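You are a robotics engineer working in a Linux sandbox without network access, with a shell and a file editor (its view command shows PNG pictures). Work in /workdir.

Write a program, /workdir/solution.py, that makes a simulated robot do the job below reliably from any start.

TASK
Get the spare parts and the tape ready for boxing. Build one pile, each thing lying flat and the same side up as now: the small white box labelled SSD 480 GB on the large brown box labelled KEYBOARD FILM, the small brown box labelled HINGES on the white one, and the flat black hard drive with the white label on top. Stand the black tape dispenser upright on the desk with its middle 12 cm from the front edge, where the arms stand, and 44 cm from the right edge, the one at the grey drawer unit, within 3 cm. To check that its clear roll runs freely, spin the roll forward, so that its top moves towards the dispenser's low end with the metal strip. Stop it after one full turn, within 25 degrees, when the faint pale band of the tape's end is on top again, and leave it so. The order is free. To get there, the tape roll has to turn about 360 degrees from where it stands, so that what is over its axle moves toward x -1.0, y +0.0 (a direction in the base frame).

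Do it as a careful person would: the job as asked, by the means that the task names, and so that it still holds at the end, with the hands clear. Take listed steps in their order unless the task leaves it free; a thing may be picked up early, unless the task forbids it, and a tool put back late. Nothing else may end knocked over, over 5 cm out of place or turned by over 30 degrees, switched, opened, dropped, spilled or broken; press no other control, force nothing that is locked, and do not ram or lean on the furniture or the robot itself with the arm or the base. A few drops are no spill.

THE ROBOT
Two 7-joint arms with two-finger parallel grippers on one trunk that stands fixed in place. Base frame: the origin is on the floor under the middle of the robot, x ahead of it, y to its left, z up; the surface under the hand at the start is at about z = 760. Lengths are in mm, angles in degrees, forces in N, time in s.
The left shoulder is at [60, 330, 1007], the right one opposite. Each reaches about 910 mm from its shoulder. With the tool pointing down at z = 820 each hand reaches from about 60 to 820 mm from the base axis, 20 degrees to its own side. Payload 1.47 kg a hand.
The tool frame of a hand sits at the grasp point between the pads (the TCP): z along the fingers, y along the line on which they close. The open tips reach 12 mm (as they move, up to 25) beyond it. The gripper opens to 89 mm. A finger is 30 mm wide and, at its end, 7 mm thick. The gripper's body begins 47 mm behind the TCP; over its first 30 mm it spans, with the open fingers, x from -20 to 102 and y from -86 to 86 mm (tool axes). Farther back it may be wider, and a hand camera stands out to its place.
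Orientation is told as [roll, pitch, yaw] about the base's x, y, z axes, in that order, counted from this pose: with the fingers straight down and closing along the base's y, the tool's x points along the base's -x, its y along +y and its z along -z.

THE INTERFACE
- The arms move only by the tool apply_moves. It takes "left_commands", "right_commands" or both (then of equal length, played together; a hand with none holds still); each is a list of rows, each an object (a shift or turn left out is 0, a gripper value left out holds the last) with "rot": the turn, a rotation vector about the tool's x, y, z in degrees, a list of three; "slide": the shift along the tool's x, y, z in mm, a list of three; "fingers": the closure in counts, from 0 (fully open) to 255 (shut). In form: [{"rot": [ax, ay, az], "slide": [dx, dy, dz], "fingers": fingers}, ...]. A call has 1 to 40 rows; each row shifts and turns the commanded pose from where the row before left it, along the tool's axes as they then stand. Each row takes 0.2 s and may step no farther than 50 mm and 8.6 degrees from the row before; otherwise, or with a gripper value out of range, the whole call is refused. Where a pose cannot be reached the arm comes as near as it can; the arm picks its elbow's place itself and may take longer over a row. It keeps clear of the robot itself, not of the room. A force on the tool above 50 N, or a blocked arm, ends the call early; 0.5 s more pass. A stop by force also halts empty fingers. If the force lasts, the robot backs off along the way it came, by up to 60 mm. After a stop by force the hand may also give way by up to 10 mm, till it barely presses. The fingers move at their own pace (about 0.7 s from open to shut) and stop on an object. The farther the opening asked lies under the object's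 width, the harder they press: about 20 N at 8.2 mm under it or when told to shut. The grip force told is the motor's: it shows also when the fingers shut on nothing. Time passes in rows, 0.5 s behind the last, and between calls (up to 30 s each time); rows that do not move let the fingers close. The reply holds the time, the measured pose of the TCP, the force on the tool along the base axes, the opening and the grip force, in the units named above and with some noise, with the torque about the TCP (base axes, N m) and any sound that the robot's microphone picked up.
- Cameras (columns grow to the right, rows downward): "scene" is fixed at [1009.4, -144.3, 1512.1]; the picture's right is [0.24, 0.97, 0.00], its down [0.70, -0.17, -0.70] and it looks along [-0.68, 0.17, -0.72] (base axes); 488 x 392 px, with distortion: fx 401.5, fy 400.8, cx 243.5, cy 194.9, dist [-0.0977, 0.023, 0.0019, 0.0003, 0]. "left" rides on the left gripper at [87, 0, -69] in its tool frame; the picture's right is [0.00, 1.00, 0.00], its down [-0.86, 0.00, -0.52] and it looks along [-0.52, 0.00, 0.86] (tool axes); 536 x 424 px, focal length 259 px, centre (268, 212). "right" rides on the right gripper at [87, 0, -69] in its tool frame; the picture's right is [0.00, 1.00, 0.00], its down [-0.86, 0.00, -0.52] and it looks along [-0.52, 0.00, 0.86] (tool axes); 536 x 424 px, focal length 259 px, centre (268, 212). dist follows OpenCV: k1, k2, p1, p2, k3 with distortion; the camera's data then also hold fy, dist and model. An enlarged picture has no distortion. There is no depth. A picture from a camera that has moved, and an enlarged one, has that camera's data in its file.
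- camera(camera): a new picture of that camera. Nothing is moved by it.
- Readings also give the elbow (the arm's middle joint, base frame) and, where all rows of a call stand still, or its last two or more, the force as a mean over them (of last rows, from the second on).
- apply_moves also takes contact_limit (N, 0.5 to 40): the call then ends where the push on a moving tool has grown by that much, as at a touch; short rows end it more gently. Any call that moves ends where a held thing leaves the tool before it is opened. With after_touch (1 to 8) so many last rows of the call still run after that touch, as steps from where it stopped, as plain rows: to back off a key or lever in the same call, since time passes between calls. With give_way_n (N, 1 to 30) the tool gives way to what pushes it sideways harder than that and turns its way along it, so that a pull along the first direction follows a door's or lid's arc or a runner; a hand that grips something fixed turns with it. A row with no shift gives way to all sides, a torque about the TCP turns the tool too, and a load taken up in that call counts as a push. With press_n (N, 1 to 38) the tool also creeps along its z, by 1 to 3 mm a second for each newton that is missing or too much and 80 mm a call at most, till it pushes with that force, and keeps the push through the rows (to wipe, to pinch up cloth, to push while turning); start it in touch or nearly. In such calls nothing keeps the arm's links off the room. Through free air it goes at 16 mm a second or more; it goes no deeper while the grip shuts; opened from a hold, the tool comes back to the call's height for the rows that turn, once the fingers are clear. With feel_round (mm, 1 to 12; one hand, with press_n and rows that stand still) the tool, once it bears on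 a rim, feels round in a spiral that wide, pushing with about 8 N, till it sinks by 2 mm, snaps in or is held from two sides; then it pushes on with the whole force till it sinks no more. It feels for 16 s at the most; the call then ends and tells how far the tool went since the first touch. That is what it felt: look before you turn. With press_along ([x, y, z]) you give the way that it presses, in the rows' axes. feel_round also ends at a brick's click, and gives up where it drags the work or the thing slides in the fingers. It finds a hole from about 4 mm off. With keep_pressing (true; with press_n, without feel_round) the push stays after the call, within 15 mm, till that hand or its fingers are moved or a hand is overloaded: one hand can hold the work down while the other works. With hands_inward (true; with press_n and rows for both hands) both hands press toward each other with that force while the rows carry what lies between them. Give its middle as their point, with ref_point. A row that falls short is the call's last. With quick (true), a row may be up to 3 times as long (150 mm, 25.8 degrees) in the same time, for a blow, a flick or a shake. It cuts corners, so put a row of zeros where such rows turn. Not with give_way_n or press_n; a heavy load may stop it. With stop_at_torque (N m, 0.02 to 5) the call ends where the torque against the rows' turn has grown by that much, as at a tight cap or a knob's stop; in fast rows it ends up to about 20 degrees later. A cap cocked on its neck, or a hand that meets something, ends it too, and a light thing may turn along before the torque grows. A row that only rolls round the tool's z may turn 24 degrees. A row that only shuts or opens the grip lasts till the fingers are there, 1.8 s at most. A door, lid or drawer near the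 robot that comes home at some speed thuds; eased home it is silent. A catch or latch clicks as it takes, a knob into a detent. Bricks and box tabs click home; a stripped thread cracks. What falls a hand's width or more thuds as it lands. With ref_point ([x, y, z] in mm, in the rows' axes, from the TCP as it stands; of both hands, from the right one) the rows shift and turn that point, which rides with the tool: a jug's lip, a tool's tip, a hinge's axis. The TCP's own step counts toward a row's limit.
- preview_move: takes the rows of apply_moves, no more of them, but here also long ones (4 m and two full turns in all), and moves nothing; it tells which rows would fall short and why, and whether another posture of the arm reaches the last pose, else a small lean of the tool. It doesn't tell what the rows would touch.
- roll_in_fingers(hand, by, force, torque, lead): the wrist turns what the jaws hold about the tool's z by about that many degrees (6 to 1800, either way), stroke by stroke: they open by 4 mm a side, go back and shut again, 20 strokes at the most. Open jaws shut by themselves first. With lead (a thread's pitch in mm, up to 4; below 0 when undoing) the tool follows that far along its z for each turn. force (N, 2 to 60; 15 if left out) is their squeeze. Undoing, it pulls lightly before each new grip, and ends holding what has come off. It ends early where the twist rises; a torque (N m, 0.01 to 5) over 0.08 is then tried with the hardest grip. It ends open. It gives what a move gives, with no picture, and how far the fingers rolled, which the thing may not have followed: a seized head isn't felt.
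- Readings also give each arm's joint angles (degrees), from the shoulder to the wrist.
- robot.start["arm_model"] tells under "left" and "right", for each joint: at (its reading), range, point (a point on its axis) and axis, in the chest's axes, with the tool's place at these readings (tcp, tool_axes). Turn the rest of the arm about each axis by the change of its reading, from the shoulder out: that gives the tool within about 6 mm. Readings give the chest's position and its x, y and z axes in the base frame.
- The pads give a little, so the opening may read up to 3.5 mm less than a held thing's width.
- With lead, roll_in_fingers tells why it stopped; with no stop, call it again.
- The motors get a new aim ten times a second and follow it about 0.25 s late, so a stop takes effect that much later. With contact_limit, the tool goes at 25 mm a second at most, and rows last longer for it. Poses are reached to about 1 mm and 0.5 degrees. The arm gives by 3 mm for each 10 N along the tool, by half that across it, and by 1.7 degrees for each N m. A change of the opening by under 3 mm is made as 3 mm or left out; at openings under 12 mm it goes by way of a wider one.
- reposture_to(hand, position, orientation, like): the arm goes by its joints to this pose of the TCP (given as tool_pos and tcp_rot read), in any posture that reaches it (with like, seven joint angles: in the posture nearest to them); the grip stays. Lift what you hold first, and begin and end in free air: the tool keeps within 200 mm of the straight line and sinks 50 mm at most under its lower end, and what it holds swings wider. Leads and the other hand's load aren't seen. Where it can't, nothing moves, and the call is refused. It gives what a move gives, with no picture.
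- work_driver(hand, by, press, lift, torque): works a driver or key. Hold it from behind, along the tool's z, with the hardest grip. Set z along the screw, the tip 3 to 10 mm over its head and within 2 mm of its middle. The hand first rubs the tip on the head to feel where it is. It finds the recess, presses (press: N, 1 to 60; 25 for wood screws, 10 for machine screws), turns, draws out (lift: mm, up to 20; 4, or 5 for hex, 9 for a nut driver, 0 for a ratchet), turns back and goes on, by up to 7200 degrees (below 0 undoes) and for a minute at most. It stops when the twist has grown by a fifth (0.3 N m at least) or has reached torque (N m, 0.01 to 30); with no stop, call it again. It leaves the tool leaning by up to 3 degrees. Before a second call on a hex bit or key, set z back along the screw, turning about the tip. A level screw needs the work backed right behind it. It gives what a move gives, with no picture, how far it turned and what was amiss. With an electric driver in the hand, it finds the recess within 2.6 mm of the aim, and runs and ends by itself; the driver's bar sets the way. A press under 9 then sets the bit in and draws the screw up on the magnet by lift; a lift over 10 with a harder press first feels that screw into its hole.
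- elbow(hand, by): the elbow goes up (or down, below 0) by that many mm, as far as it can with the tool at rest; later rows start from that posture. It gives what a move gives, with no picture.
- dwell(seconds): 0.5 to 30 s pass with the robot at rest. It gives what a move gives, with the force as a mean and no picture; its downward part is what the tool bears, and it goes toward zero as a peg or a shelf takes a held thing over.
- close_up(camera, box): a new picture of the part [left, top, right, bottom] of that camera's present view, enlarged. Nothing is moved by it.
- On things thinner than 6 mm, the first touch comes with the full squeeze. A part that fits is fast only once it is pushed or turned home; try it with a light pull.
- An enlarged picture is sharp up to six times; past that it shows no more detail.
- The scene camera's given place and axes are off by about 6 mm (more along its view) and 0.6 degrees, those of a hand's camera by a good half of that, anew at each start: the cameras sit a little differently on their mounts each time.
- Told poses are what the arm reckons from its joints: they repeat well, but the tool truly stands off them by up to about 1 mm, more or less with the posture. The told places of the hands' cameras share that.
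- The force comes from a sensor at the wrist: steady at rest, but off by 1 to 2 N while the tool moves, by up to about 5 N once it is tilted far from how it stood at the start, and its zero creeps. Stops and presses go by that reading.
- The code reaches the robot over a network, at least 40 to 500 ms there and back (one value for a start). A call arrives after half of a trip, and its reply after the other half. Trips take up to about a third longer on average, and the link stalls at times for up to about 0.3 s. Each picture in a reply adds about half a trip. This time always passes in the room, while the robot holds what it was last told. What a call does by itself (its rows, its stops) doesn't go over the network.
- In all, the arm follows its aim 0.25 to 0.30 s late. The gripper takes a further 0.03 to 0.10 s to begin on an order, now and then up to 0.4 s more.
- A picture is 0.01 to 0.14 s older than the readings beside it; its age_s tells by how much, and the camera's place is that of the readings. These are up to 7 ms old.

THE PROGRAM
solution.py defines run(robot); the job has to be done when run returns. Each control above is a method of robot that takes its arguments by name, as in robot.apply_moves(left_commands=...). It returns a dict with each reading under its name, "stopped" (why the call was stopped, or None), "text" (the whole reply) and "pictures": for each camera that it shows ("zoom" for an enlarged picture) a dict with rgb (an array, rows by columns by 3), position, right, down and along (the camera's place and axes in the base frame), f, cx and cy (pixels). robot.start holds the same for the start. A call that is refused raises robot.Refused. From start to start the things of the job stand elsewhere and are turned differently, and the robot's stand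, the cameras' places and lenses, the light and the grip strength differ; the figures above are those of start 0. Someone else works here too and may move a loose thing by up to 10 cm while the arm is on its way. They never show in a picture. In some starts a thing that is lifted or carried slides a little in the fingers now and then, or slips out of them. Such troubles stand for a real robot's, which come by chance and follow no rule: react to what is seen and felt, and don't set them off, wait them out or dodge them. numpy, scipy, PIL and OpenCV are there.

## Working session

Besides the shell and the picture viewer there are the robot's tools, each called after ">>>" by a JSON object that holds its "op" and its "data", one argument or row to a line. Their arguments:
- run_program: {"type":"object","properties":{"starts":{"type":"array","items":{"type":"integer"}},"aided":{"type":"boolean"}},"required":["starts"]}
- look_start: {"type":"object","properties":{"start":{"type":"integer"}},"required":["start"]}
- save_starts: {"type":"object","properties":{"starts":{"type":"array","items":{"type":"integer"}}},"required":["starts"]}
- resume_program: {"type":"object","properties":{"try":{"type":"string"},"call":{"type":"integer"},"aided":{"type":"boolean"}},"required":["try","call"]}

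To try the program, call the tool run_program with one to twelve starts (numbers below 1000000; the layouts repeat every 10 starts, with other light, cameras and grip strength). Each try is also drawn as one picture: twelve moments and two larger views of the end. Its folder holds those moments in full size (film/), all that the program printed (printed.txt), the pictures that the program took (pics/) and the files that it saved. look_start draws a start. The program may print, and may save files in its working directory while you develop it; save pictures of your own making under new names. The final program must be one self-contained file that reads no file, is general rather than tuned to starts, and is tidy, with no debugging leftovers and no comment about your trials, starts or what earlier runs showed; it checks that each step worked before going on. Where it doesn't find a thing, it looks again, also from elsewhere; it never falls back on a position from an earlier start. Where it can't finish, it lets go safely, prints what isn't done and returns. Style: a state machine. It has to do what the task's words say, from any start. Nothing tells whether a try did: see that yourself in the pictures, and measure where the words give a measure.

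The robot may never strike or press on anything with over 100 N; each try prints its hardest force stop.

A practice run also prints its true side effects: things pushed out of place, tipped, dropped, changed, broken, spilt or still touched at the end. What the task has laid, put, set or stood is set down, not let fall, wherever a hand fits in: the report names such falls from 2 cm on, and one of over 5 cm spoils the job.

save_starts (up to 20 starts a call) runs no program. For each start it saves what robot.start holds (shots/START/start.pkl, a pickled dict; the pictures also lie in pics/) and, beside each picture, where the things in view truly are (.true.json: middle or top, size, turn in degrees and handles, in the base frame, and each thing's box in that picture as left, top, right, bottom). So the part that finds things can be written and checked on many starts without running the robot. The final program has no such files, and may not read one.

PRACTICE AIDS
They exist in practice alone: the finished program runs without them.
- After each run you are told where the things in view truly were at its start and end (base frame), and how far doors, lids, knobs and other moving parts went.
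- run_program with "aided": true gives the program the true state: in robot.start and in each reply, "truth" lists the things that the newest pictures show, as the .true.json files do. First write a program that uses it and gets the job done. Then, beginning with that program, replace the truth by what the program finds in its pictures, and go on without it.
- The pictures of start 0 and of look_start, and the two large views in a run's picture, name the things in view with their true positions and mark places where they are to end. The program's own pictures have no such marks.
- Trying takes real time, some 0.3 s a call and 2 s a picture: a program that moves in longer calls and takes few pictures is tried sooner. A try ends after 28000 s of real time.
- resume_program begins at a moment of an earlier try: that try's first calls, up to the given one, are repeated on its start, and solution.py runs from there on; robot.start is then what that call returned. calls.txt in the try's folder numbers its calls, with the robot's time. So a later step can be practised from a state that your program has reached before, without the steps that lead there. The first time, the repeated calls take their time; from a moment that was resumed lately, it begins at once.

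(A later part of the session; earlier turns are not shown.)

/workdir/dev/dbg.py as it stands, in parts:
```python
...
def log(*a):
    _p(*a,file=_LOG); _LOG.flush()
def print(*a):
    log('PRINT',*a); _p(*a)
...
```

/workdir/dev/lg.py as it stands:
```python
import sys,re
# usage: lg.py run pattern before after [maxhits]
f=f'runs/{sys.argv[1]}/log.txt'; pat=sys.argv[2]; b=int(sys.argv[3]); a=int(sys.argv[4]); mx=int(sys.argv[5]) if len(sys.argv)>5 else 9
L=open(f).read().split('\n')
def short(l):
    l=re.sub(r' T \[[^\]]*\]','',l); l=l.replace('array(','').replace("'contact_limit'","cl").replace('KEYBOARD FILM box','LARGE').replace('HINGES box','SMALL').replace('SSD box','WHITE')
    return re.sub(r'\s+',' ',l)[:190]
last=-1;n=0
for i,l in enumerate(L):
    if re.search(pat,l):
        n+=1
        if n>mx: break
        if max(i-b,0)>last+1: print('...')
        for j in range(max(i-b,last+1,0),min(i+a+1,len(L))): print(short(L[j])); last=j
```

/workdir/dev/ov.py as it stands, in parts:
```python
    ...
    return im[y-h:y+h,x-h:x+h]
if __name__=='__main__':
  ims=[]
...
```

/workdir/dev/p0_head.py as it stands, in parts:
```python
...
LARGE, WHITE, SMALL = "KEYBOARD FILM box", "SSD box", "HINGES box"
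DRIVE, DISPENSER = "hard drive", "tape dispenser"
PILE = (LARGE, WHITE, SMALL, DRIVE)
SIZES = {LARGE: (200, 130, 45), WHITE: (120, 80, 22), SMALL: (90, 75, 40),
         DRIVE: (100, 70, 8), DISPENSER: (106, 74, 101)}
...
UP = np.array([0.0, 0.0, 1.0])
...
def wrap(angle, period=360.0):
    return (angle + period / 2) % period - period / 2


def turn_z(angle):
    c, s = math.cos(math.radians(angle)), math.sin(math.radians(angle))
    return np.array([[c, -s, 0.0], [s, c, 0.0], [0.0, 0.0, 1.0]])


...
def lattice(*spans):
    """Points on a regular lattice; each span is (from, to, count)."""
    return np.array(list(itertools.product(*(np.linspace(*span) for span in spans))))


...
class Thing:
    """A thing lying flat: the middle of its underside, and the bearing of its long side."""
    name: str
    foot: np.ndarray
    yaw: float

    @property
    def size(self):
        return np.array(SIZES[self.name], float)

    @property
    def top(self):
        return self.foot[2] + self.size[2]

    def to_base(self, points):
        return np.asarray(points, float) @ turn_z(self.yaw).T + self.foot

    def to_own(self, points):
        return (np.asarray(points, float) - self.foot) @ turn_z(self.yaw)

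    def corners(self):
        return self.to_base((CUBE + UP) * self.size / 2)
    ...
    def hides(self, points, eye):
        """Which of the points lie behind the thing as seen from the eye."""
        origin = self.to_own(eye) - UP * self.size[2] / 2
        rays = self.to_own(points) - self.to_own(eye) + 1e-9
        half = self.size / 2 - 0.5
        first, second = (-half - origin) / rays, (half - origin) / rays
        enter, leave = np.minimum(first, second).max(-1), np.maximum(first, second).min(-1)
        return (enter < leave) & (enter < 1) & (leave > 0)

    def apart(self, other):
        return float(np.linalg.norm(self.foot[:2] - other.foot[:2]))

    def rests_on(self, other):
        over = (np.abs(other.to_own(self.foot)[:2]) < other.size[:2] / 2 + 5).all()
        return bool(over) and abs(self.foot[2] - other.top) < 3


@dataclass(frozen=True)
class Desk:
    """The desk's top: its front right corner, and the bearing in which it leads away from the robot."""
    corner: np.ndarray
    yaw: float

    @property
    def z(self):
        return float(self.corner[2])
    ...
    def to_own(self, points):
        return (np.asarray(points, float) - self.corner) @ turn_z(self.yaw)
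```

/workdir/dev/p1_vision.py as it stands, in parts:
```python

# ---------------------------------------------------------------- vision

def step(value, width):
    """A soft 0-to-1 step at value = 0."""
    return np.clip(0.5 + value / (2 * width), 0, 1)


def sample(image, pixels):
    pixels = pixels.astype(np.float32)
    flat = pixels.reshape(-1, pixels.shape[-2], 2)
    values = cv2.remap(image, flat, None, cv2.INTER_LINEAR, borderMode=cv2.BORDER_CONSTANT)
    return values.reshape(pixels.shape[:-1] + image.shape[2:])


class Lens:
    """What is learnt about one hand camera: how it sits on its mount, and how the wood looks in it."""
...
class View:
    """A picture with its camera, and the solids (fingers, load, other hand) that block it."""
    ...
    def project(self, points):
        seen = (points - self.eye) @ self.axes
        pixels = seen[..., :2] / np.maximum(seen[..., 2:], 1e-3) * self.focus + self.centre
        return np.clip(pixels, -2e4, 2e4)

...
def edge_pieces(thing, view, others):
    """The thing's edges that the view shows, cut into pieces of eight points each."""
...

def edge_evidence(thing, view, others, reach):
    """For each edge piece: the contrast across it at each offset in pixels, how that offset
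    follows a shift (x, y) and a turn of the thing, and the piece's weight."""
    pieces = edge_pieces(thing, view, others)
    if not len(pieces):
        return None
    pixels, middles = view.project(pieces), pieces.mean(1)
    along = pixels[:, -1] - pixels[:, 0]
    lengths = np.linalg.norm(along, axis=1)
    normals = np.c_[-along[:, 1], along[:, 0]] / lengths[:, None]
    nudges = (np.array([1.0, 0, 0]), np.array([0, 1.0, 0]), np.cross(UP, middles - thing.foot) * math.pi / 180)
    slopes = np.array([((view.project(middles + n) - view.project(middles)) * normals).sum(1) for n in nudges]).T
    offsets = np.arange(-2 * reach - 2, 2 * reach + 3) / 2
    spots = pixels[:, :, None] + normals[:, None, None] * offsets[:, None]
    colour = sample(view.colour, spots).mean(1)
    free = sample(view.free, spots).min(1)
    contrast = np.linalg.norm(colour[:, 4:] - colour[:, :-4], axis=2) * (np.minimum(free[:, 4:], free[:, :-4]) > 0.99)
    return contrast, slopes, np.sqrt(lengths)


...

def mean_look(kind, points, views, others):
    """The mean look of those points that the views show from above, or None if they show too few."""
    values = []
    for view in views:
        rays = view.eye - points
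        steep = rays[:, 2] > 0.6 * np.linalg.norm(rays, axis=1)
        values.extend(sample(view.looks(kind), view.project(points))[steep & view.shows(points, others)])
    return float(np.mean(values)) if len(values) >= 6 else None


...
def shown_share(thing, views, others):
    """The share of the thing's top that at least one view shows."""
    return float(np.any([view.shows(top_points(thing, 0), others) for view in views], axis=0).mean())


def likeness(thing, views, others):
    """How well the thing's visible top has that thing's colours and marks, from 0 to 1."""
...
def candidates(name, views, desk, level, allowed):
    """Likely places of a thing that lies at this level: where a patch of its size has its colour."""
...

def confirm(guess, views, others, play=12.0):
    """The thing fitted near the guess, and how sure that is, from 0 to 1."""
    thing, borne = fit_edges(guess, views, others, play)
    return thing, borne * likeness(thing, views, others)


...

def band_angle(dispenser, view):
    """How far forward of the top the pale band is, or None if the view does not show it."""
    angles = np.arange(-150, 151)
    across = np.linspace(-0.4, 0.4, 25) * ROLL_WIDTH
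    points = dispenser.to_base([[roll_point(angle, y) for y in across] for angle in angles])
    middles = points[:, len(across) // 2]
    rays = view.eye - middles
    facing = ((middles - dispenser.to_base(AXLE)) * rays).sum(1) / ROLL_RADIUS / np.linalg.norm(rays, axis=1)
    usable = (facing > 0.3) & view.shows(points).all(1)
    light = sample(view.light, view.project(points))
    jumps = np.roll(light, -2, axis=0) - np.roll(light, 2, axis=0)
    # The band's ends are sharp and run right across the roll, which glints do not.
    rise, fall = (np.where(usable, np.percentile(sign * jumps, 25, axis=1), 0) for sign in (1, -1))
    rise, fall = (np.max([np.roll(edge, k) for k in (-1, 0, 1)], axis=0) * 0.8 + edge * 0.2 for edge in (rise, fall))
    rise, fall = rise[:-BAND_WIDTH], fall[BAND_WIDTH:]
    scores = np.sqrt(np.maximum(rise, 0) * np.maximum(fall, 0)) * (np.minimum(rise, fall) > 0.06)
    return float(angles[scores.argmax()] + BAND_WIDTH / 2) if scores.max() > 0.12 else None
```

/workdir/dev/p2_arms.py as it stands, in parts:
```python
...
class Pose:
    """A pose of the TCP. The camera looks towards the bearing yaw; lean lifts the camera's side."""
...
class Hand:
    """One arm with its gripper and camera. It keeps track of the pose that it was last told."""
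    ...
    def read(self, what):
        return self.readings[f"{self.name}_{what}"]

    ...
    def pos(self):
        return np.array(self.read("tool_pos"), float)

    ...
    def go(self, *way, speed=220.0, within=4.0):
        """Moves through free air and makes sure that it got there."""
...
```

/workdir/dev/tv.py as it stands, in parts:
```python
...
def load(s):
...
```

```bash
cd /workdir; for s in 36 38; do echo == $s; grep -v ' mv ' runs/008_start$s/log.txt | grep -v 'TRUE moved' | sed 's/KEYBOARD FILM box/LARGE/g; s/HINGES box/SMALL/g; s/SSD box/WHITE/g; s/  */ /g' | grep -v 'band\|turned\|stroke_roll\|read_roll\|desk Desk\|confirm tape' | cut -c1-130 | head -95 | tail -72; done; python3 -c "
import pickle;d=pickle.load(open('shots/0/start.pkl','rb'))
for k,v in d['arm_model']['left'].items(): print(k,v)
print(d['arm_model']['right']['range'], d['arm_model']['right']['axis'][0])"
```

```text
== 36
 confirm SMALL [464.9 220.2 760.4] 41 err [-0.1 0.2 0.4] -0.3 q 1.00 like 1.00
 confirm SMALL [464.4 220.2 760.4] 41 err [-0.6 0.2 0.4] -0.3 q 0.88 like 1.00
STATE grasp t 100.4
STATE carry t 104.5
 confirm LARGE [602.8 27.2 760.4] 36 err [ 1.8 -2.8 0.9] 0.6 q 0.71 like 0.91
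 find LARGE None q 0.00
 basefit WHITE [605.6 24.4 805.4] 36 err [ 1.6 -2.6 0.4] -0.2 borne 0.84
STATE set_down t 111.5
STATE check_place t 118.1
 confirm SMALL [594.9 37.7 827.4] 36 err [-9.1 9.7 0.4] -0.3 q 0.54 like 1.00
 find SMALL [605.1 36.1 827.4] -54 err [1.1 8.1 0.4] -90.0 q 0.60
STATE choose t 120.0
 move hard drive [ 468.1 -226.3 760.4] -33 -> [605.1 36.1 867.4] -54 right 180 0.0 0 room 36.9 cpu 0.0
STATE approach t 120.0
 confirm hard drive [ 468.1 -225.3 760.4] -33 err [ 0.1 -1.3 0.4] 0.4 q 0.90 like 1.00
 confirm hard drive [ 468.9 -224.8 760.4] -33 err [ 0.9 -0.8 0.4] -0.2 q 0.74 like 1.00
 find hard drive [ 468.9 -224.8 760.4] -33 err [ 0.9 -0.8 0.4] -0.3 q 0.74
STATE grasp t 132.7
STATE carry t 138.3
 confirm LARGE [602.3 29.1 760.4] 35 err [ 1.3 -0.9 0.9] 0.4 q 0.93 like 1.00
 basefit SMALL [610.6 30.9 827.4] -55 err [6.6 2.9 0.4] 89.2 borne 0.51
STATE set_down t 145.7
STATE check_place t 151.4
 confirm hard drive [606.8 37.9 867.4] -54 err [2.8 0.9 0.4] -0.2 q 0.91 like 1.00
STATE choose t 153.7
 move tape dispenser [ 658.1 -276.9 760.4] -1 -> [ 521.7 -349.8 760.4] 0 right 180 0.0 0 room 99.0 cpu 0.0
STATE approach t 153.7
STATE grasp t 160.6
STATE carry t 165.6
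STATE set_down t 169.7
STATE check_place t 176.5
STATE choose t 178.4
STATE choose t 271.8
STATE inspect t 271.8
 confirm hard drive [604.6 39.1 867.4] -54 err [0.6 2.1 0.4] 0.2 q 0.74 like 1.00
 find hard drive [533.1 90.1 760.4] -64 err [ -70.9 53.1 -106.6] -10.0 q 1.00
 confirm SMALL [601.1 44.6 827.4] -54 err [-2.9 16.6 0.4] -90.0 q 0.00 like 0.00
 find SMALL [557.4 -29.8 805.4] -55 err [-46.6 -57.8 -21.6] 89.5 q 0.21
STATE choose t 292.5
STATE survey t 292.5
 confirm LARGE [601.3 29.6 760.4] 36 err [ 0.3 -0.4 0.9] 0.7 q 0.63 like 0.77
 find LARGE [601.1 29.6 760.4] 36 err [ 0.1 -0.4 0.9] 0.5 q 0.63
 confirm WHITE [603.4 27.2 805.4] 35 err [-0.6 0.2 0.4] -0.7 q 0.04 like 0.05
 find WHITE [518.1 767.1 760.4] 0 err [-85.9 740.1 -44.6] -36.0 q 0.56
 confirm SMALL [607.1 32.7 827.4] -48 err [3.1 4.7 0.4] -84.5 q 0.00 like 0.00
 find SMALL [545.1 -36.4 805.4] -58 err [-58.9 -64.4 -21.6] 85.6 q 0.06
 confirm hard drive [550.8 95.9 760.4] -55 err [ -53.2 58.9 -106.6] -0.6 q 0.00 like 0.00
 find hard drive None q 0.00
STATE survey t 329.3
 confirm LARGE [601.3 29.6 760.4] 36 err [ 0.3 -0.4 0.9] 0.7 q 0.13 like 0.15
 find LARGE [601.1 30.1 760.4] 36 err [0.1 0.1 0.9] 0.5 q 0.13
 confirm WHITE [604.4 26.7 805.4] 36 err [ 0.4 -0.3 0.4] -0.3 q 0.00 like 0.00
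 find WHITE [445.1 669.1 760.4] -90 err [-158.9 642.1 -44.6] 53.6 q 0.54
 confirm SMALL [594.8 30.1 827.4] -55 err [-9.2 2.1 0.4] 89.0 q 0.00 like 0.00
 find SMALL [640.1 82.1 760.4] -54 err [ 36.1 54.1 -66.6] 89.5 q 0.17
 confirm hard drive [550.1 92.6 760.4] -58 err [ -53.9 55.6 -106.6] -4.3 q 0.00 like 0.00
 find hard drive None q 0.00
STATE choose t 378.2
STATE survey t 378.2
 confirm LARGE [601.3 29.6 760.4] 36 err [ 0.3 -0.4 0.9] 0.7 q 0.19 like 0.22
 find LARGE [601.1 29.6 760.4] 36 err [ 0.1 -0.4 0.9] 0.5 q 0.19
 confirm WHITE [603.4 26.7 805.4] 36 err [-0.6 -0.3 0.4] -0.3 q 0.04 like 0.06
 find WHITE [518.6 767.1 760.4] -0 err [-85.4 740.1 -44.6] -36.4 q 0.57
 confirm SMALL [605.6 34.1 827.4] -54 err [1.6 6.1 0.4] -89.5 q 0.00 like 0.00
 find SMALL [538.6 9.1 760.4] -55 err [-65.4 -18.9 -66.6] 89.2 q 0.18
 confirm hard drive [542.1 80.2 760.4] -67 err [ -61.9 43.2 -106.6] -12.6 q 0.00 like 0.00
 find hard drive None q 0.00
STATE survey t 420.6
 confirm LARGE [601.8 30.1 760.4] 36 err [0.8 0.1 0.9] 0.7 q 0.14 like 0.16
 find LARGE [601.6 30.1 760.4] 36 err [0.6 0.1 0.9] 0.8 q 0.14
 confirm WHITE [604.9 27.2 805.4] 36 err [0.9 0.2 0.4] -0.3 q 0.00 like 0.00
 find WHITE [445.6 668.6 760.4] -90 err [-158.4 641.6 -44.6] 54.0 q 0.58
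== 38
STATE choose t 89.9
 move WHITE [574. 465. 760.4] 83 -> [579.9 48.3 805.4] 90 left 180 0.0 0 room 99.0 cpu 0.0
STATE survey t 89.9
 confirm LARGE [579.9 49.3 760.4] -90 err [-0.1 -0.7 0.9] 0.0 q 0.62 like 0.76
 find LARGE [579.5 49.5 760.4] -90 err [-0.5 -0.5 0.9] 0.2 q 0.58
 confirm WHITE [580.4 47.5 805.4] 90 err [-0.6 -0.5 0.4] 0.0 q 0.85 like 1.00
 confirm SMALL [431.7 81.3 760.4] 61 err [-0.3 -0.7 0.4] -0.0 q 0.89 like 1.00
 confirm hard drive [ 395.5 -130.5 760.4] -56 err [ 0.5 -1.5 0.4] 0.1 q 0.81 like 1.00
STATE choose t 128.3
 move SMALL [431.7 81.3 760.4] 61 -> [580.4 47.5 827.4] 90 left 0 0.0 0 room 18.9 cpu 0.0
STATE approach t 128.3
 confirm SMALL [431.7 81.8 760.4] 61 err [-0.3 -0.2 0.4] -0.0 q 1.00 like 1.00
 confirm SMALL [441.7 89.3 760.4] 60 err [35.7 86.3 0.4] 0.0 q 0.00 like 0.00
 find SMALL [406.4 6. 760.4] 61 err [0.4 3. 0.4] 0.7 q 1.00
PRINT The SMALL or a thing near it is not where it was; planning anew.
STATE choose t 141.9
 move SMALL [406.4 6. 760.4] 61 -> [580.4 47.5 827.4] 90 right 180 0.0 0 room 36.5 cpu 0.0
STATE approach t 141.9
 confirm SMALL [406.2 1.3 760.4] 60 err [ 0.2 -1.7 0.4] 0.3 q 1.00 like 1.00
 confirm hard drive [ 395.5 -130.5 760.4] -56 err [ 0.5 -1.5 0.4] 0.1 q 0.83 like 1.00
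 confirm SMALL [406.4 1.3 760.4] 60 err [ 0.4 -1.7 0.4] 0.5 q 1.00 like 1.00
STATE grasp t 158.1
STATE carry t 162.0
 confirm LARGE [579.4 49.3 760.4] -91 err [-0.6 -0.7 0.9] -0.7 q 0.75 like 1.00
 find LARGE [579.5 49.3 760.4] 89 err [-0.5 -0.7 0.9] -0.6 q 0.75
 basefit WHITE [579.7 46.5 805.4] 90 err [-1.3 -1.5 0.4] 0.3 borne 0.92
STATE set_down t 168.1
STATE check_place t 174.7
 confirm SMALL [581.2 47. 827.4] 90 err [ 1.2 -1. 0.4] 0.5 q 0.71 like 1.00
 find SMALL [588.4 146.5 805.4] 1 err [ 8.4 98.5 -21.6] -89.0 q 0.82
 confirm WHITE [588. 49.5 805.4] 98 err [7. 1.5 0.4] 8.3 q 0.00 like 0.00
 find WHITE [752. 69.5 760.4] -94 err [171. 21.5 -44.6] -3.9 q 0.50
STATE choose t 176.6
 move SMALL [406.4 1.3 760.4] 60 -> [580.4 47.5 827.4] 90 right 180 0.0 0 room 35.7 cpu 0.0
STATE survey t 176.6
 confirm LARGE [579.4 49.3 760.4] -90 err [-0.6 -0.7 0.9] 0.2 q 0.68 like 0.79
 find LARGE [579.5 49.5 760.4] -90 err [-0.5 -0.5 0.9] 0.2 q 0.67
 confirm WHITE [579.9 47. 805.4] 90 err [-1.1 -1. 0.4] 0.0 q 0.00 like 0.00
 find WHITE [519. 736.5 760.4] -16 err [-62. 688.5 -44.6] 74.5 q 0.35
 confirm SMALL [584.9 150.5 805.4] -1 err [ 4.9 102.5 -21.6] 89.0 q 0.06 like 0.21
 find SMALL [575.4 40.5 805.4] -90 err [ -4.6 -7.5 -21.6] 0.0 q 0.56
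 confirm hard drive [ 395.5 -130. 760.4] -56 err [ 0.5 -1. 0.4] 0.1 q 0.82 like 1.00
STATE survey t 213.6
 confirm LARGE [579.9 49.3 760.4] -90 err [-0.1 -0.7 0.9] 0.2 q 0.38 like 0.51
 find LARGE [580. 49.5 760.4] -90 err [ 0. -0.5 0.9] 0.0 q 0.38
 confirm WHITE [580.4 47.5 805.4] 90 err [-0.6 -0.5 0.4] 0.0 q 0.00 like 0.00
 find WHITE [456.5 768. 760.4] -90 err [-124.5 720. -44.6] 0.4 q 0.46
 confirm SMALL [604.4 144.7 805.4] -0 err [ 24.4 96.7 -21.6] -90.0 q 0.12 like 0.36
 find SMALL [558.5 111.5 760.4] 0 err [-21.5 63.5 -66.6] -90.0 q 0.34
 confirm hard drive [ 396.5 -130. 760.4] -56 err [ 1.5 -1. 0.4] 0.1 q 0.82 like 1.00
STATE choose t 260.2
 move SMALL [406.4 1.3 760.4] 60 -> [580.4 47.5 827.4] 90 right 180 0.0 0 room 54.0 cpu 0.0
STATE survey t 260.2
 confirm LARGE [579.4 49.8 760.4] -90 err [-0.6 -0.2 0.9] 0.2 q 0.63 like 0.83
 find LARGE [579.5 49.5 760.4] -90 err [-0.5 -0.5 0.9] 0.2 q 0.62
 confirm WHITE [579.9 47.5 805.4] 90 err [-1.1 -0.5 0.4] 0.0 q 0.00 like 0.00
 find WHITE [495. 769. 760.4] -89 err [-86. 721. -44.6] 0.9 q 0.34
 confirm SMALL [584.9 150.5 805.4] -1 err [ 4.9 102.5 -21.6] 89.0 q 0.06 like 0.20
 find SMALL [575. 40. 805.4] -90 err [ -5. -8. -21.6] 0.5 q 0.53
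 confirm hard drive [ 395.5 -130.5 760.4] -56 err [ 0.5 -1.5 0.4] 0.1 q 0.82 like 1.00
STATE survey t 301.8
 confirm LARGE [579.7 49.2 760.4] -90 err [-0.3 -0.8 0.9] 0.0 q 0.38 like 0.51
 find LARGE [579.5 49.2 760.4] -89 err [-0.5 -0.8 0.9] 1.0 q 0.38
 confirm WHITE [580.4 47.5 805.4] 90 err [-0.6 -0.5 0.4] 0.0 q 0.00 like 0.00
 find WHITE [457. 768. 760.4] -90 err [-124. 720. -44.6] 0.4 q 0.46
 confirm SMALL [604.4 145.5 805.4] -1 err [ 24.4 97.5 -21.6] 89.0 q 0.11 like 0.33
 find SMALL [558.5 111. 760.4] -0 err [-21.5 63. -66.6] -90.0 q 0.33
 confirm hard drive [ 396. -130. 760.4] -56 err [ 1. -1. 0.4] 0.1 q 0.82 like 1.00
STATE choose t 348.6
 move tape dispenser [ 573.5 -187. 760.4] 0 -> [ 471. -251. 760.4] 0 right 180 0.0 0 room 99.0 cpu 0.0
STATE approach t 348.6
 confirm hard drive [ 395. -130. 760.4] -55 err [ 0. -1. 0.4] 1.1 q 0.76 like 1.00
at [70.53, -31.13, -41.47, 125.3, -20.35, 79.66, -142.82]
range [[-175.0, 175.0], [-116.0, 118.0], [-175.0, 175.0], [-3.0, 181.0], [-175.0, 175.0], [-95.0, 178.0], [-175.0, 175.0]]
point [[60.0, 330.0, 0.0], [60.0, 330.0, 0.0], [9.5, 472.8, 250.8], [53.5, 452.7, 271.1], [348.5, 262.5, 281.5], [348.5, 262.5, 281.5], [409.1, 216.4, 184.6]]
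axis [[0.0, 0.0, -1.0], [0.9428, 0.3333, 0.0], [0.1723, -0.4875, -0.856], [0.5176, 0.7841, -0.3424], [-0.7835, 0.5951, 0.1785], [0.6048, 0.7964, -0.0003], [-0.0006, 0.0008, 1.0]]
slides [False, False, False, False, False, False, False]
tcp [409.2, 216.3, 34.8]
tool_axes [[-1.0, 0.0006, -0.0006], [0.0006, 1.0, -0.0008], [0.0006, -0.0008, -1.0]]
[[-175.0, 175.0], [-116.0, 118.0], [-175.0, 175.0], [-3.0, 181.0], [-175.0, 175.0], [-95.0, 178.0], [-175.0, 175.0]] [0.0, 0.0, 1.0]
```

```bash
cd /workdir
cat dev/build.sh; cat > dev/e5.py <<'E'

def run(robot):
    R=dict(robot.start)
    for name in ('left','right'):
        h=Hand(robot,name,R); s=h.side
        def q(tag): print(name,tag,np.round(h.pos),np.round(h.read('joint angles')).astype(int),np.round(h.read('elbow')),R['time_s'])
        def P(x,y,z,yaw,lean=0): return Pose(np.array([x,s*y,z],float),s*yaw,lean)
        q('start')
        h.go(P(500,500,1080,90)); q('st0')
        rep=robot.elbow(hand=name,by=300); R.update(rep); q('elbow'); print(rep['text'][:200].replace('\n',' | '))
        h.told_pos,h.told_axes=h.pos,h.axes
        try:
            rep=robot.reposture_to(hand=name,position=h.pos.tolist(),orientation=list(h.read('tcp_rot')),like=[-21,0,0,100,0,90,-110]); R.update(rep); q('repost'); print(rep['text'][:200].replace('\n',' | '))
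        except robot.Refused as e: print('refused',e)
        h.told_pos,h.told_axes=h.pos,h.axes
        for p in [(520,300,1000,120),(600,200,1080,180),(520,100,1080,270),(400,520,1080,287,-25),(534,331,935,201),(534,331,790,201),(594,-27,850,191),(594,-27,960,191),(402,328,935,106),(402,328,800,106),(680,30,880,157),(680,30,935,157),(400,520,1080,287,-25),(450,-100,935,100),(400,520,1080,287,-25)]:
            try: h.go(P(*p))
            except Trouble as t: print(t)
            q(str(p))
E
cat dev/p0_head.py dev/p1_vision.py dev/p2_arms.py dev/e5.py > solution.py
```

```text
cd /workdir; cat dev/p0_head.py dev/p1_vision.py dev/p2_arms.py dev/p3_job.py > solution.py
if [ "$1" = dbg ]; then cat dev/dbg.py >> solution.py; fi
python3 -m py_compile solution.py
```

>>> {"op": "run_program", "data": {
  "starts": [5]
}}

```text
start 5: the program ran to its end; ended at 111 s after 39 calls; force stops 0; side effects: none; picture: runs/009_start5/film.png
truly, at the start (base frame, mm): tape roll middle [710.0, -157.0, 828.0], turned to -0.0 degrees (shut 0.0, open 360.0); spares box middle [522.0, 332.0, 771.0], turned 151.0 degrees; spares box middle [693.0, 28.0, 782.0], turned 67.0 degrees; spares box middle [519.0, 77.0, 780.0], turned -133.0 degrees; hard drive middle [550.0, -199.0, 764.0], turned 165.0 degrees; tape dispenser middle [698.0, -157.0, 810.0], turned -90.0 degrees; bare desk edge top [575.0, -40.0, 760.0], turned -90.0 degrees
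truly, at the end (base frame, mm): tape roll middle [710.0, -157.0, 828.0], turned to -0.0 degrees (shut 0.0, open 360.0); spares box middle [533.0, 264.0, 771.0], turned 148.0 degrees; spares box middle [693.0, 28.0, 782.0], turned 67.0 degrees; spares box middle [517.0, 66.0, 780.0], turned -141.0 degrees; hard drive middle [550.0, -199.0, 764.0], turned 165.0 degrees; tape dispenser middle [698.0, -157.0, 810.0], turned -90.0 degrees; bare desk edge top [575.0, -40.0, 760.0], turned -90.0 degrees
truly, parts that move: tape roll turns from 0 (shut) to 360 (open) degrees: -0 at the start, -0 to -0 on the way, -0 at the end; laptop fan turns from 0 (shut) to 360 (open) degrees: -0 at the start, -0 to -0 on the way, -0 at the end
5, 100) [ 451. -101.  935.] [ 46  23   2  92  -1  65 -32] [ 171.  211. 1257.] 49.4
left (400, 520, 1080, 287, -25) [ 400.  521. 1080.] [  3 -14 -41 112  14  88  70] [  27.  366. 1301.] 55.2
right start [ 355. -601. 1016.] [-37 -15  -5 124  -2  70 139] [  37. -319. 1304.] 55.2
right st0 [ 500. -500. 1080.] [  -8   -2  -12  100    0   82 -111] [ 102. -348. 1301.] 63.0
right elbow [ 500. -500. 1080.] [  -8   -2  -12  100    0   82 -111] [ 102. -348. 1301.] 64.0
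time_s: 64.0 | left_tool_pos: [400.0, 520.4, 1079.7] | left_tcp_rot: [0.2, -25.1, -73.2] | left_ft_force: [0.2, -0.3, 0.4] | left_wrist_torque: [0.06, 0.06, -0.01] | left_finger_gap: 88.9 | left_finger_force: 0.0
right repost [ 500. -500. 1080.] [  -8   -2  -12  100    0   82 -111] [ 102. -348. 1301.] 65.0
time_s: 65.0 | left_tool_pos: [400.0, 520.4, 1079.7] | left_tcp_rot: [0.2, -25.1, -73.2] | left_ft_force: [0.2, -0.3, 0.4] | left_wrist_torque: [0.06, 0.06, -0.01] | left_finger_gap: 88.9 | left_finger_force: 0.0
right (520, 300, 1000, 120) [ 520. -300. 1000.] [  2  -3   2 114   0  68 -56] [  99. -327. 1302.] 67.2
right (600, 200, 1080, 180) [ 600. -200. 1080.] [10 16  4 78 -1 86 14] [ 189. -303. 1274.] 69.9
right (520, 100, 1080, 270) [ 520. -100. 1079.] [ 24   7   3  90  -1  83 117] [ 140. -291. 1291.] 73.3
right (400, 520, 1080, 287, -25) [ 399. -520. 1080.] [  0 -14 -38 112  15  88  69] [  28. -363. 1301.] 76.5
right (534, 331, 935, 201) [ 534. -332.  934.] [ 19   3 -19 119   1  58  20] [ 127. -326. 1297.] 80.0
right (534, 331, 790, 201) [ 533. -332.  789.] [ 19  18 -19 127  10  36  14] [ 197. -301. 1270.] 81.8
right (594, -27, 850, 191) [593.  27. 852.] [39 40 -7 79  5 61 42] [ 242. -191. 1197.] 84.6
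right (594, -27, 960, 191) [594.  27. 960.] [38 36 -7 68  4 76 42] [ 233. -201. 1212.] 86.2
right (402, 328, 935, 106) [ 401. -327.  935.] [ 24 -25 -22 145 -10  59 -65] [  -4. -380. 1293.] 89.4
right (402, 328, 800, 106) [ 402. -328.  800.] [ 26  -6 -27 155  -4  30 -70] [  87. -343. 1303.] 91.2
right (680, 30, 880, 157) [681. -30. 879.] [ 34  53 -18  53  14  75  -3] [ 287. -193. 1142.] 94.4
right (680, 30, 935, 157) [680. -30. 935.] [ 33  53 -17  44  14  84  -2] [ 291. -199. 1142.] 95.4
right (400, 520, 1080, 287, -25) [ 400. -520. 1079.] [ 16 -18 -51 112  10  87  73] [  14. -386. 1296.] 99.8
right (450, -100, 935, 100) [451. 100. 934.] [ 57  23 -11  92   4  65 -35] [ 157. -199. 1256.] 105.6
right (400, 520, 1080, 287, -25) [ 400. -520. 1080.] [ 17 -19 -52 112  10  87  74] [  12. -388. 1295.] 111.4
```

```bash
cd /workdir; grep '^left' runs/009_start5/printed.txt | cut -c1-150; python3 - <<'E'
import pickle
for s in range(20):
    d=pickle.load(open(f'shots/{s}/start.pkl','rb'))
    print(s,[round(x) for x in d['left_tool_pos']],[round(x) for x in d['left_joint angles']],[round(x) for x in d['right_tool_pos']],[round(x) for x in d['right_joint angles']],[round(x) for x in d['chest position']])
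E
```

```text
left start [ 408.  219. 1036.] [  70  -32  -42  126  -21   79 -143] [  53.  455. 1277.] 0.0
left st0 [ 500.  500. 1081.] [  50   -5  -69  100   -4   81 -107] [  94.  365. 1301.] 3.4
left elbow [ 500.  500. 1080.] [  50   -5  -69  100   -4   81 -108] [  95.  365. 1301.] 4.3
left repost [ 500.  500. 1081.] [ -18   -2   -3  100    0   81 -111] [ 101.  346. 1301.] 6.5
left (520, 300, 1000, 120) [ 519.  300. 1000.] [ -6  -3  10 115   1  68 -57] [  98.  325. 1302.] 8.7
left (600, 200, 1080, 180) [ 600.  200. 1080.] [ 4 16 13 78 -4 86 16] [ 191.  310. 1273.] 11.3
left (520, 100, 1080, 270) [ 519.  100. 1081.] [ 17   7  10  90  -1  83 117] [ 141.  295. 1291.] 14.7
left (400, 520, 1080, 287, -25) [ 400.  521. 1079.] [-13 -12 -27 111  18  89  66] [  41.  350. 1303.] 17.9
left (534, 331, 935, 201) [534. 331. 935.] [  7   3  -7 119   0  58  20] [ 127.  329. 1297.] 21.4
left (534, 331, 790, 201) [536. 331. 794.] [  6  17  -6 127   3  36  19] [ 196.  321. 1272.] 24.8
left (594, -27, 850, 191) [594. -27. 850.] [31 40  4 79 -2 60 46] [ 254.  209. 1197.] 28.4
left (594, -27, 960, 191) [594. -26. 961.] [32 36  4 68 -2 76 46] [ 241.  216. 1214.] 30.0
left (402, 328, 935, 106) [402. 328. 933.] [ 13 -23 -12 145  -5  58 -70] [  -5.  357. 1296.] 33.2
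left (402, 328, 800, 106) [402. 328. 799.] [ 14  -5 -14 155  -2  30 -72] [  87.  337. 1303.] 35.0
left (680, 30, 880, 157) [680.  30. 880.] [29 52 -7 54  5 74  1] [ 292.  207. 1147.] 38.0
left (680, 30, 935, 157) [681.  31. 933.] [28 52 -6 45  5 83  1] [ 295.  209. 1144.] 39.1
left (400, 520, 1080, 287, -25) [ 400.  520. 1080.] [  4 -15 -41 112  14  88  70] [  25.  367. 1300.] 43.6
left (450, -100, 935, 100) [ 451. -101.  935.] [ 46  23   2  92  -1  65 -32] [ 171.  211. 1257.] 49.4
left (400, 520, 1080, 287, -25) [ 400.  521. 1080.] [  3 -14 -41 112  14  88  70] [  27.  366. 1301.] 55.2
0 [409, 216, 1042] [70, -31, -42, 125, -20, 80, -143] [508, -230, 1001] [102, -26, -78, 114, -26, 74, -147] [0, 0, 1007]
1 [386, 256, 1085] [62, -37, -35, 123, -20, 88, -146] [470, -643, 1015] [-24, 8, -15, 100, 2, 73, 141] [0, 0, 1007]
2 [434, 161, 1001] [39, -13, -14, 124, -3, 68, -153] [441, -263, 1004] [83, -39, -58, 126, -33, 79, -141] [0, 0, 1007]
3 [463, 265, 1026] [92, -42, -62, 119, -36, 84, -140] [450, -668, 1053] [-15, 8, -28, 94, 4, 79, 136] [0, 0, 1007]
4 [422, 191, 1059] [72, -25, -42, 119, -17, 81, -144] [354, -602, 1046] [-39, -15, -3, 120, -1, 76, 138] [0, 0, 1007]
5 [408, 219, 1036] [70, -32, -42, 126, -21, 79, -143] [355, -601, 1016] [-37, -15, -5, 124, -2, 70, 139] [0, 0, 1007]
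6 [484, 232, 990] [81, -17, -62, 121, -16, 68, -154] [343, -613, 1021] [-17, -17, -25, 123, -7, 72, 141] [0, 0, 1007]
7 [405, 275, 1035] [32, -27, -19, 130, -8, 76, -163] [471, -642, 1000] [-34, 8, -3, 102, 0, 70, 142] [0, 0, 1007]
8 [405, 224, 1070] [37, -24, -16, 122, -6, 81, -157] [466, -649, 989] [-35, 8, -3, 104, 0, 68, 142] [0, 0, 1007]
9 [470, 252, 992] [92, -37, -67, 122, -35, 77, -140] [478, -134, 987] [21, -2, 4, 116, 0, 66, -155] [0, 0, 1007]
10 [490, 226, 1004] [42, -7, -27, 118, -4, 69, -164] [583, -291, 1013] [120, -47, -86, 95, -46, 89, -144] [0, 0, 1007]
11 [444, 296, 1012] [85, -47, -59, 125, -39, 85, -140] [430, -172, 1068] [66, -19, -36, 116, -11, 80, -147] [0, 0, 1007]
12 [377, 104, 1079] [44, -17, -7, 116, -2, 81, -143] [336, -620, 998] [-43, -14, -3, 127, -1, 68, 134] [0, 0, 1007]
13 [449, 247, 990] [77, -29, -56, 127, -25, 72, -147] [451, -668, 1029] [-15, 8, -28, 98, 4, 75, 136] [0, 0, 1007]
14 [434, 160, 1005] [50, -14, -23, 124, -6, 69, -151] [354, -602, 1052] [-36, -16, -6, 119, -1, 76, 139] [0, 0, 1007]
15 [464, 171, 976] [80, -12, -55, 123, -11, 65, -150] [414, -206, 1027] [65, -26, -38, 127, -16, 75, -145] [0, 0, 1007]
16 [376, 108, 1065] [61, -20, -21, 119, -7, 79, -138] [343, -614, 1054] [-54, -16, 8, 118, 2, 77, 133] [0, 0, 1007]
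17 [473, 210, 1002] [35, -9, -18, 121, -3, 68, -161] [470, -643, 985] [-34, 8, -3, 104, 0, 68, 142] [0, 0, 1007]
18 [460, 298, 1040] [71, -29, -54, 119, -24, 80, -154] [435, -158, 1033] [83, -22, -50, 119, -17, 76, -141] [0, 0, 1007]
19 [391, 246, 1082] [69, -37, -38, 122, -22, 89, -143] [436, -154, 1020] [66, -15, -37, 121, -10, 72, -147] [0, 0, 1007]
```

```bash
cd /workdir; cp dev/p1_vision.py dev/p1_vision_old.py; python3 - <<'E'
p='dev/p1_vision.py'; s=open(p).read()
a=s.index('def edge_evidence('); b=s.index('def mean_look(')
s=s[:a]+'''def edge_evidence(thing, views, others, reach):
    """For each visible edge piece: the contrast across it at each half step out to the reach,
    how many steps it moves as the thing shifts (x, y) and turns, and its weight."""
    offsets = np.arange(-2 * reach - 2, 2 * reach + 3) / 2
    evidence = [(np.zeros((0, 4 * reach + 1), np.float32), np.zeros((0, 3)), np.zeros(0))]
    for view in views:
        pieces = edge_pieces(thing, view, others)
        if not len(pieces):
            continue
        pixels, middles = view.project(pieces), pieces.mean(1)
        pace = max(1.0, 0.8 * view.focus / np.linalg.norm(view.eye - middles.mean(0)))
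        along = pixels[:, -1] - pixels[:, 0]
        lengths = np.linalg.norm(along, axis=1)
        normals = np.c_[-along[:, 1], along[:, 0]] / lengths[:, None]
        nudges = (np.eye(3)[0], np.eye(3)[1], np.cross(UP, middles - thing.foot) * math.pi / 180)
        slopes = np.array([((view.project(middles + n) - view.project(middles)) * normals).sum(1) for n in nudges]).T
        spots = pixels[:, :, None] + normals[:, None, None] * pace * offsets[:, None]
        colour, free = sample(view.colour, spots).mean(1), sample(view.free, spots).min(1) > 0.99
        contrast = np.linalg.norm(colour[:, 4:] - colour[:, :-4], axis=2) * (free[:, 4:] & free[:, :-4])
        evidence.append((contrast, slopes / pace, np.sqrt(lengths / pace)))
    return [np.concatenate(parts) for parts in zip(*evidence)]


def fit_edges(thing, views, others, play):
    """The thing, shifted and turned by about the play at most, so that its edges lie on those of the pictures."""
    trials = lattice(*[(-1, 1, 13)] * 3)
    for span in (span for span in (18, 9, 3, 1) if span <= play):
        reach = 4 + 3 * span
        contrast, slopes, weights = edge_evidence(thing, views, others, reach)
        if not len(weights):
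            break
        moves = trials * span * thing.leverage
        places = np.clip(2 * (slopes @ moves.T + reach), 0, contrast.shape[1] - 1.001)
        strength = cv2.dilate(np.sqrt(contrast + 0.02), np.ones((1, 2 * (span // 6) + 1), np.uint8))
        index, rows = places.astype(int), np.arange(len(strength))[:, None]
        values = strength[rows, index] + (places - index) * (strength[rows, index + 1] - strength[rows, index])
        move = moves[(weights @ values - 1e-2 * np.abs(trials).sum(1)).argmax()]
        thing = replace(thing, foot=thing.foot + [move[0], move[1], 0], yaw=thing.yaw + move[2])
    return thing


def edge_tally(things, rest, views):
    """The weight of the things' edges that the pictures bear out, the weight of all their visible
    edges, and whether the former fix the first thing's position and turn."""
    borne_weight, all_weight, fixed = 0.0, 0.0, False
    for thing in things:
        others = [other for other in things + rest if other is not thing]
        contrast, slopes, weights = edge_evidence(thing, views, others, 4)
        near = contrast[:, 6:11].max(1)
        borne = (near > 0.09) & (near > 0.6 * contrast.max(1))
        borne_weight, all_weight = borne_weight + weights[borne].sum(), all_weight + weights.sum()
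        if thing is things[0]:
            hold = slopes[borne] / np.linalg.norm(slopes[borne, :2], axis=1, keepdims=True) * thing.leverage
            fixed = np.linalg.eigvalsh(hold.T @ hold)[0] > 0.25
    return borne_weight, all_weight, fixed


'''+s[b:]
a=s.index('def confirm('); b=s.index('def band_angle(')
s=s[:a]+'''def guesses(name, views, desk, others, near, radius):
    """Rough places where the thing may be, on the desk or on one of the boxes."""
    bases = [other for other in others if other.name in PILE[:PILE.index(name)]] if name in PILE else []
    for base in [None] + bases:
        level = base.top if base else desk.z

        def allowed(grid):
            fits = np.linalg.norm(grid[..., :2] - near[:2], axis=-1) < radius
            for other in others:
                inside = (np.abs(other.to_own(grid)[..., :2]) < other.size[:2] / 2).all(-1)
                if other is base:
                    fits &= inside
                elif other.foot[2] < level + 3 < other.top:
                    fits &= ~inside
            return fits

        for guess in candidates(name, views, desk, level, allowed):
            for turn in (0, 90, 180, 270) if name == DISPENSER else (0, 90) if name == SMALL else (0,):
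                yield replace(guess, yaw=wrap(guess.yaw + turn))


def locate(name, old, others, views, desk, radius):
    """Where the thing is now, followed by what rests on it; None if the views do not show it.

    Each possible place is rated by how much better the pictures' edges are explained with the
    thing there than without it, so that it cannot borrow the edges of the other things.
    """
    riders = old.riders(others) if old else []
    rest = [other for other in others if other.name not in [rider.name for rider in riders]]
    borne_without, all_without, _ = edge_tally(rest, [], views)

    def group_at(thing):
        return [thing] + [rider.carried(old, thing) for rider in riders]

    def rate(guess, play):
        group = group_at(fit_edges(guess, views, rest + group_at(guess)[1:], play))
        borne, visible, fixed = edge_tally(group, rest, views)
        borne_rest, all_rest, _ = edge_tally(rest, group, views)
        gain = borne + borne_rest - borne_without - (visible + all_rest - all_without) / 2
        look = 1.0 if riders else likeness(group[0], views, rest)
        return group, gain, fixed * min(borne, visible / 2 + gain) / max(visible, 1.0), look

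    options = []
    if old:
        group, gain, share, look = rate(old, 3)
        if share > CLEARLY:
            return group
        if share * (2 + look) / 3 > LIKELY:
            options.append((gain + 0.2 * abs(gain), group))
    trials = [(old, 9)] * bool(old) + [(guess, 18) for guess in guesses(
        name, views, desk, rest, old.foot if old else desk.corner, radius)]
    for group, gain, share, look in itertools.starmap(rate, trials):
        if share * look > SURELY and shown_share(group[0], views, rest) > 0.4:
            options.append((gain, group))
    return max(options, key=lambda option: option[0], default=(0, None))[1]


'''+s[b:]
s=s.replace('''# ---------------------------------------------------------------- vision
''','''# ---------------------------------------------------------------- vision

# Shares of a thing's edges that must show: to stop looking, to believe a new place, to keep the old one.
CLEARLY, SURELY, LIKELY = 0.85, 0.62, 0.45

''')
open(p,'w').write(s)
p='dev/p0_head.py'; s=open(p).read()
s=s.replace('''    def to_base(self, points):
        return np.asarray(points, float) @ turn_z(self.yaw).T + self.foot
''','''    @property
    def leverage(self):
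        """The shifts (x, y) and the turn that each move the thing's corners by 1 mm."""
        return np.array([1.0, 1.0, math.degrees(2 / np.linalg.norm(self.size[:2]))])

    def to_base(self, points):
        return np.asarray(points, float) @ turn_z(self.yaw).T + self.foot
''')
s=s.replace("half = self.size / 2 - 0.5\n","half = self.size / 2 + [1.5, 1.5, -0.5]\n")
s=s.replace('''        return bool(over) and abs(self.foot[2] - other.top) < 3
''','''        return bool(over) and abs(self.foot[2] - other.top) < 3

    def riders(self, others):
        """Those of the others that rest on this thing, directly or not."""
        return [rider for other in others if other.rests_on(self) for rider in [other] + other.riders(others)]

    def carried(self, old, new):
        """Where this thing is once the box under it has gone from old to new."""
        new = replace(new, yaw=old.yaw + wrap(new.yaw - old.yaw, 180))
        return replace(self, foot=new.to_base(old.to_own(self.foot)), yaw=self.yaw + new.yaw - old.yaw)
''')
open(p,'w').write(s)
E
cat > dev/hz.py <<'E'
"""offline harness: load a run's views with truth"""
import pickle,re,sys,numpy as np
exec(open('/workdir/dev/p0_head.py').read()+open('/workdir/dev/p1_vision.py').read())
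np.set_printoptions(suppress=True,precision=1,linewidth=200)
SHORT={LARGE:'LARGE',WHITE:'WHITE',SMALL:'SMALL',DRIVE:'DRIVE',DISPENSER:'DISP'}
def load(run):
    d=pickle.load(open(f'/workdir/runs/{run}/views.pkl','rb'))
    L={}
    for k,v in d['lenses'].items():
        L[k]=Lens(); vars(L[k]).update(v)
    m=re.findall(r'corner=array\(\[([^\]]*)\]\), yaw=([-\d.e]+)',open(f'/workdir/runs/{run}/log.txt').read())[-1]
    desk=Desk(np.array([float(x) for x in m[0].split(',')]),float(m[1]))
    out=[]
    for p,l,s,t in d['views']:
        th={}; 
        for n,v in t.items():
            if n=='roll': continue
            c,y,tilt=v; z=c[2]-SIZES[n][2]/2-760
            lv=min((0,45,67,107),key=lambda a:abs(a-z))
            if abs(lv-z)<2 and tilt<2: th[n]=Thing(n,np.array([c[0],c[1],desk.z+lv]),y)
        out.append((p,L[l],s,th))
    return desk,out,d
def err(a,b): return a.apart(b),abs(a.foot[2]-b.foot[2]),abs(wrap(a.yaw-b.yaw,360 if a.name==DISPENSER else 180))
E
cat > dev/t_share.py <<'E'
exec(open('/workdir/dev/hz.py').read())
from multiprocessing import Pool
cv2.setNumThreads(1)
def one(run):
    desk,V,_=load(run); rng=np.random.default_rng(1); rows=[]
    for i,(p,l,s,th) in enumerate(V):
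        if i<10: continue
        v=View(p,l,s)
        for n,t in th.items():
            oth=[o for o in th.values() if o is not t]; riders=t.riders(oth)
            if riders and n!=LARGE: continue
            rest=[o for o in oth if o.name not in [r.name for r in riders]]
            if np.linalg.norm(v.eye-t.foot)>420 or shown_share(t,[v],rest)<(0.3 if riders else 0.7): continue
            bw,aw,_=edge_tally(rest,[],[v])
            res=[]
            for k in range(3):
                a=rng.uniform(0,360); r=(0,rng.uniform(12,30),rng.uniform(40,100))[k]
                g=replace(t,foot=t.foot+r*turn_z(a)[:,0],yaw=t.yaw+(rng.uniform(-6,6) if k else 0))
                ga=lambda x:[x]+[q.carried(t,x) for q in riders]
                gr=ga(fit_edges(g,[v],rest+ga(g)[1:],3))
                b,vis,fx=edge_tally(gr,rest,[v]); br,ar,_=edge_tally(rest,gr,[v]); gain=b+br-bw-(vis+ar-aw)/2
                res+=[fx*min(b,vis/2+gain)/max(vis,1),1.0 if riders else likeness(gr[0],[v],rest)]
                if k==0: e=err(gr[0],t)[0]
            rows.append((SHORT[n]+('+r' if riders else '')+('^' if t.foot[2]>770 else ''),run,i,e,*res))
    return rows
if __name__=='__main__':
    rows=sum(Pool(8).map(one,sys.argv[1:]),[])
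    for k in sorted({r[0] for r in rows}):
        R=[r for r in rows if r[0]==k]; A=np.array([r[3:] for r in R])
        P=lambda x,q:np.round(np.percentile(x,q),2).tolist()
        print(k,len(R),'err',P(A[:,0],[50,90,100]),'true share',P(A[:,1],[0,2,10,50]),'like',P(A[:,2],[0,2,10]),'| near wrong',P(A[:,3],[50,90,100]),'far wrong',P(A[:,5],[50,90,100]))
        print('    low:',[(r[1][-2:],r[2],round(r[4],2),round(r[5],2)) for r in sorted(R,key=lambda r:r[4])[:5]])
E
nproc; time python3 dev/t_share.py $(cd runs; ls -d 008_*) 007_start0
```

```text
2
DISP 304 err [1.41, 2.5, 4.17] true share [0.67, 0.8, 0.91, 1.0] like [0.0, 1.0, 1.0] | near wrong [0.45, 0.67, 0.88] far wrong [0.0, 0.38, 0.88]
    low: [('33', 48, np.float64(0.67), 1.0), ('38', 66, np.float64(0.7), 1.0), ('36', 67, np.float64(0.76), 1.0), ('36', 84, np.float64(0.78), 1.0), ('36', 83, np.float64(0.79), 1.0)]
DRIVE 106 err [1.19, 2.06, 3.44] true share [0.55, 0.6, 0.76, 0.9] like [0.0, 1.0, 1.0] | near wrong [0.35, 0.63, 0.78] far wrong [0.0, 0.4, 0.8]
    low: [('t0', 78, np.float64(0.55), 1.0), ('30', 40, np.float64(0.59), 1.0), ('t0', 24, np.float64(0.59), 1.0), ('33', 10, np.float64(0.64), 1.0), ('t0', 77, np.float64(0.64), 1.0)]
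DRIVE^ 38 err [1.83, 2.87, 3.54] true share [0.46, 0.5, 0.64, 0.79] like [1.0, 1.0, 1.0] | near wrong [0.22, 0.62, 0.74] far wrong [0.0, 0.22, 0.47]
    low: [('36', 89, np.float64(0.46), 1.0), ('36', 73, np.float64(0.52), 1.0), ('34', 52, np.float64(0.62), 1.0), ('36', 57, np.float64(0.63), 1.0), ('37', 52, np.float64(0.64), 1.0)]
LARGE 1 err [0.67, 0.67, 0.67] true share [0.91, 0.91, 0.91, 0.91] like [1.0, 1.0, 1.0] | near wrong [0.0, 0.0, 0.0] far wrong [0.0, 0.0, 0.0]
    low: [('t0', 103, np.float64(0.91), 1.0)]
LARGE+r 92 err [1.12, 1.64, 2.69] true share [0.0, 0.77, 0.8, 0.89] like [1.0, 1.0, 1.0] | near wrong [0.2, 0.53, 0.63] far wrong [0.0, 0.23, 0.46]
    low: [('38', 29, np.float64(0.0), 1.0), ('34', 53, np.float64(0.76), 1.0), ('31', 92, np.float64(0.78), 1.0), ('33', 82, np.float64(0.78), 1.0), ('36', 22, np.float64(0.78), 1.0)]
SMALL 32 err [0.95, 1.58, 2.34] true share [0.67, 0.75, 0.88, 0.96] like [1.0, 1.0, 1.0] | near wrong [0.0, 0.47, 0.65] far wrong [0.0, 0.15, 0.34]
    low: [('39', 11, np.float64(0.67), 1.0), ('32', 31, np.float64(0.8), 1.0), ('34', 17, np.float64(0.84), 1.0), ('37', 16, np.float64(0.88), 1.0), ('37', 18, np.float64(0.89), 1.0)]
SMALL^ 52 err [1.12, 1.8, 2.12] true share [0.54, 0.64, 0.66, 0.95] like [1.0, 1.0, 1.0] | near wrong [0.22, 0.59, 0.68] far wrong [0.0, 0.25, 0.36]
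    low: [('30', 22, np.float64(0.54), 1.0), ('33', 22, np.float64(0.64), 1.0), ('39', 22, np.float64(0.64), 1.0), ('t0', 22, np.float64(0.64), 1.0), ('36', 22, np.float64(0.65), 1.0)]
WHITE 26 err [1.12, 1.96, 2.39] true share [0.82, 0.82, 0.85, 1.0] like [1.0, 1.0, 1.0] | near wrong [0.0, 0.45, 0.7] far wrong [0.0, 0.0, 0.16]
    low: [('31', 11, np.float64(0.82), 1.0), ('37', 11, np.float64(0.82), 1.0), ('34', 11, np.float64(0.83), 1.0), ('32', 25, np.float64(0.87), 1.0), ('32', 16, np.float64(0.87), 1.0)]
WHITE^ 14 err [0.95, 1.89, 2.06] true share [0.69, 0.72, 0.84, 1.0] like [1.0, 1.0, 1.0] | near wrong [0.32, 0.53, 0.62] far wrong [0.0, 0.24, 0.44]
    low: [('38', 19, np.float64(0.69), 1.0), ('39', 16, np.float64(0.83), 1.0), ('38', 20, np.float64(0.86), 1.0), ('37', 16, np.float64(0.87), 1.0), ('32', 30, np.float64(0.91), 1.0)]
real	0m14.509s
user	0m26.034s
sys	0m1.569s
```

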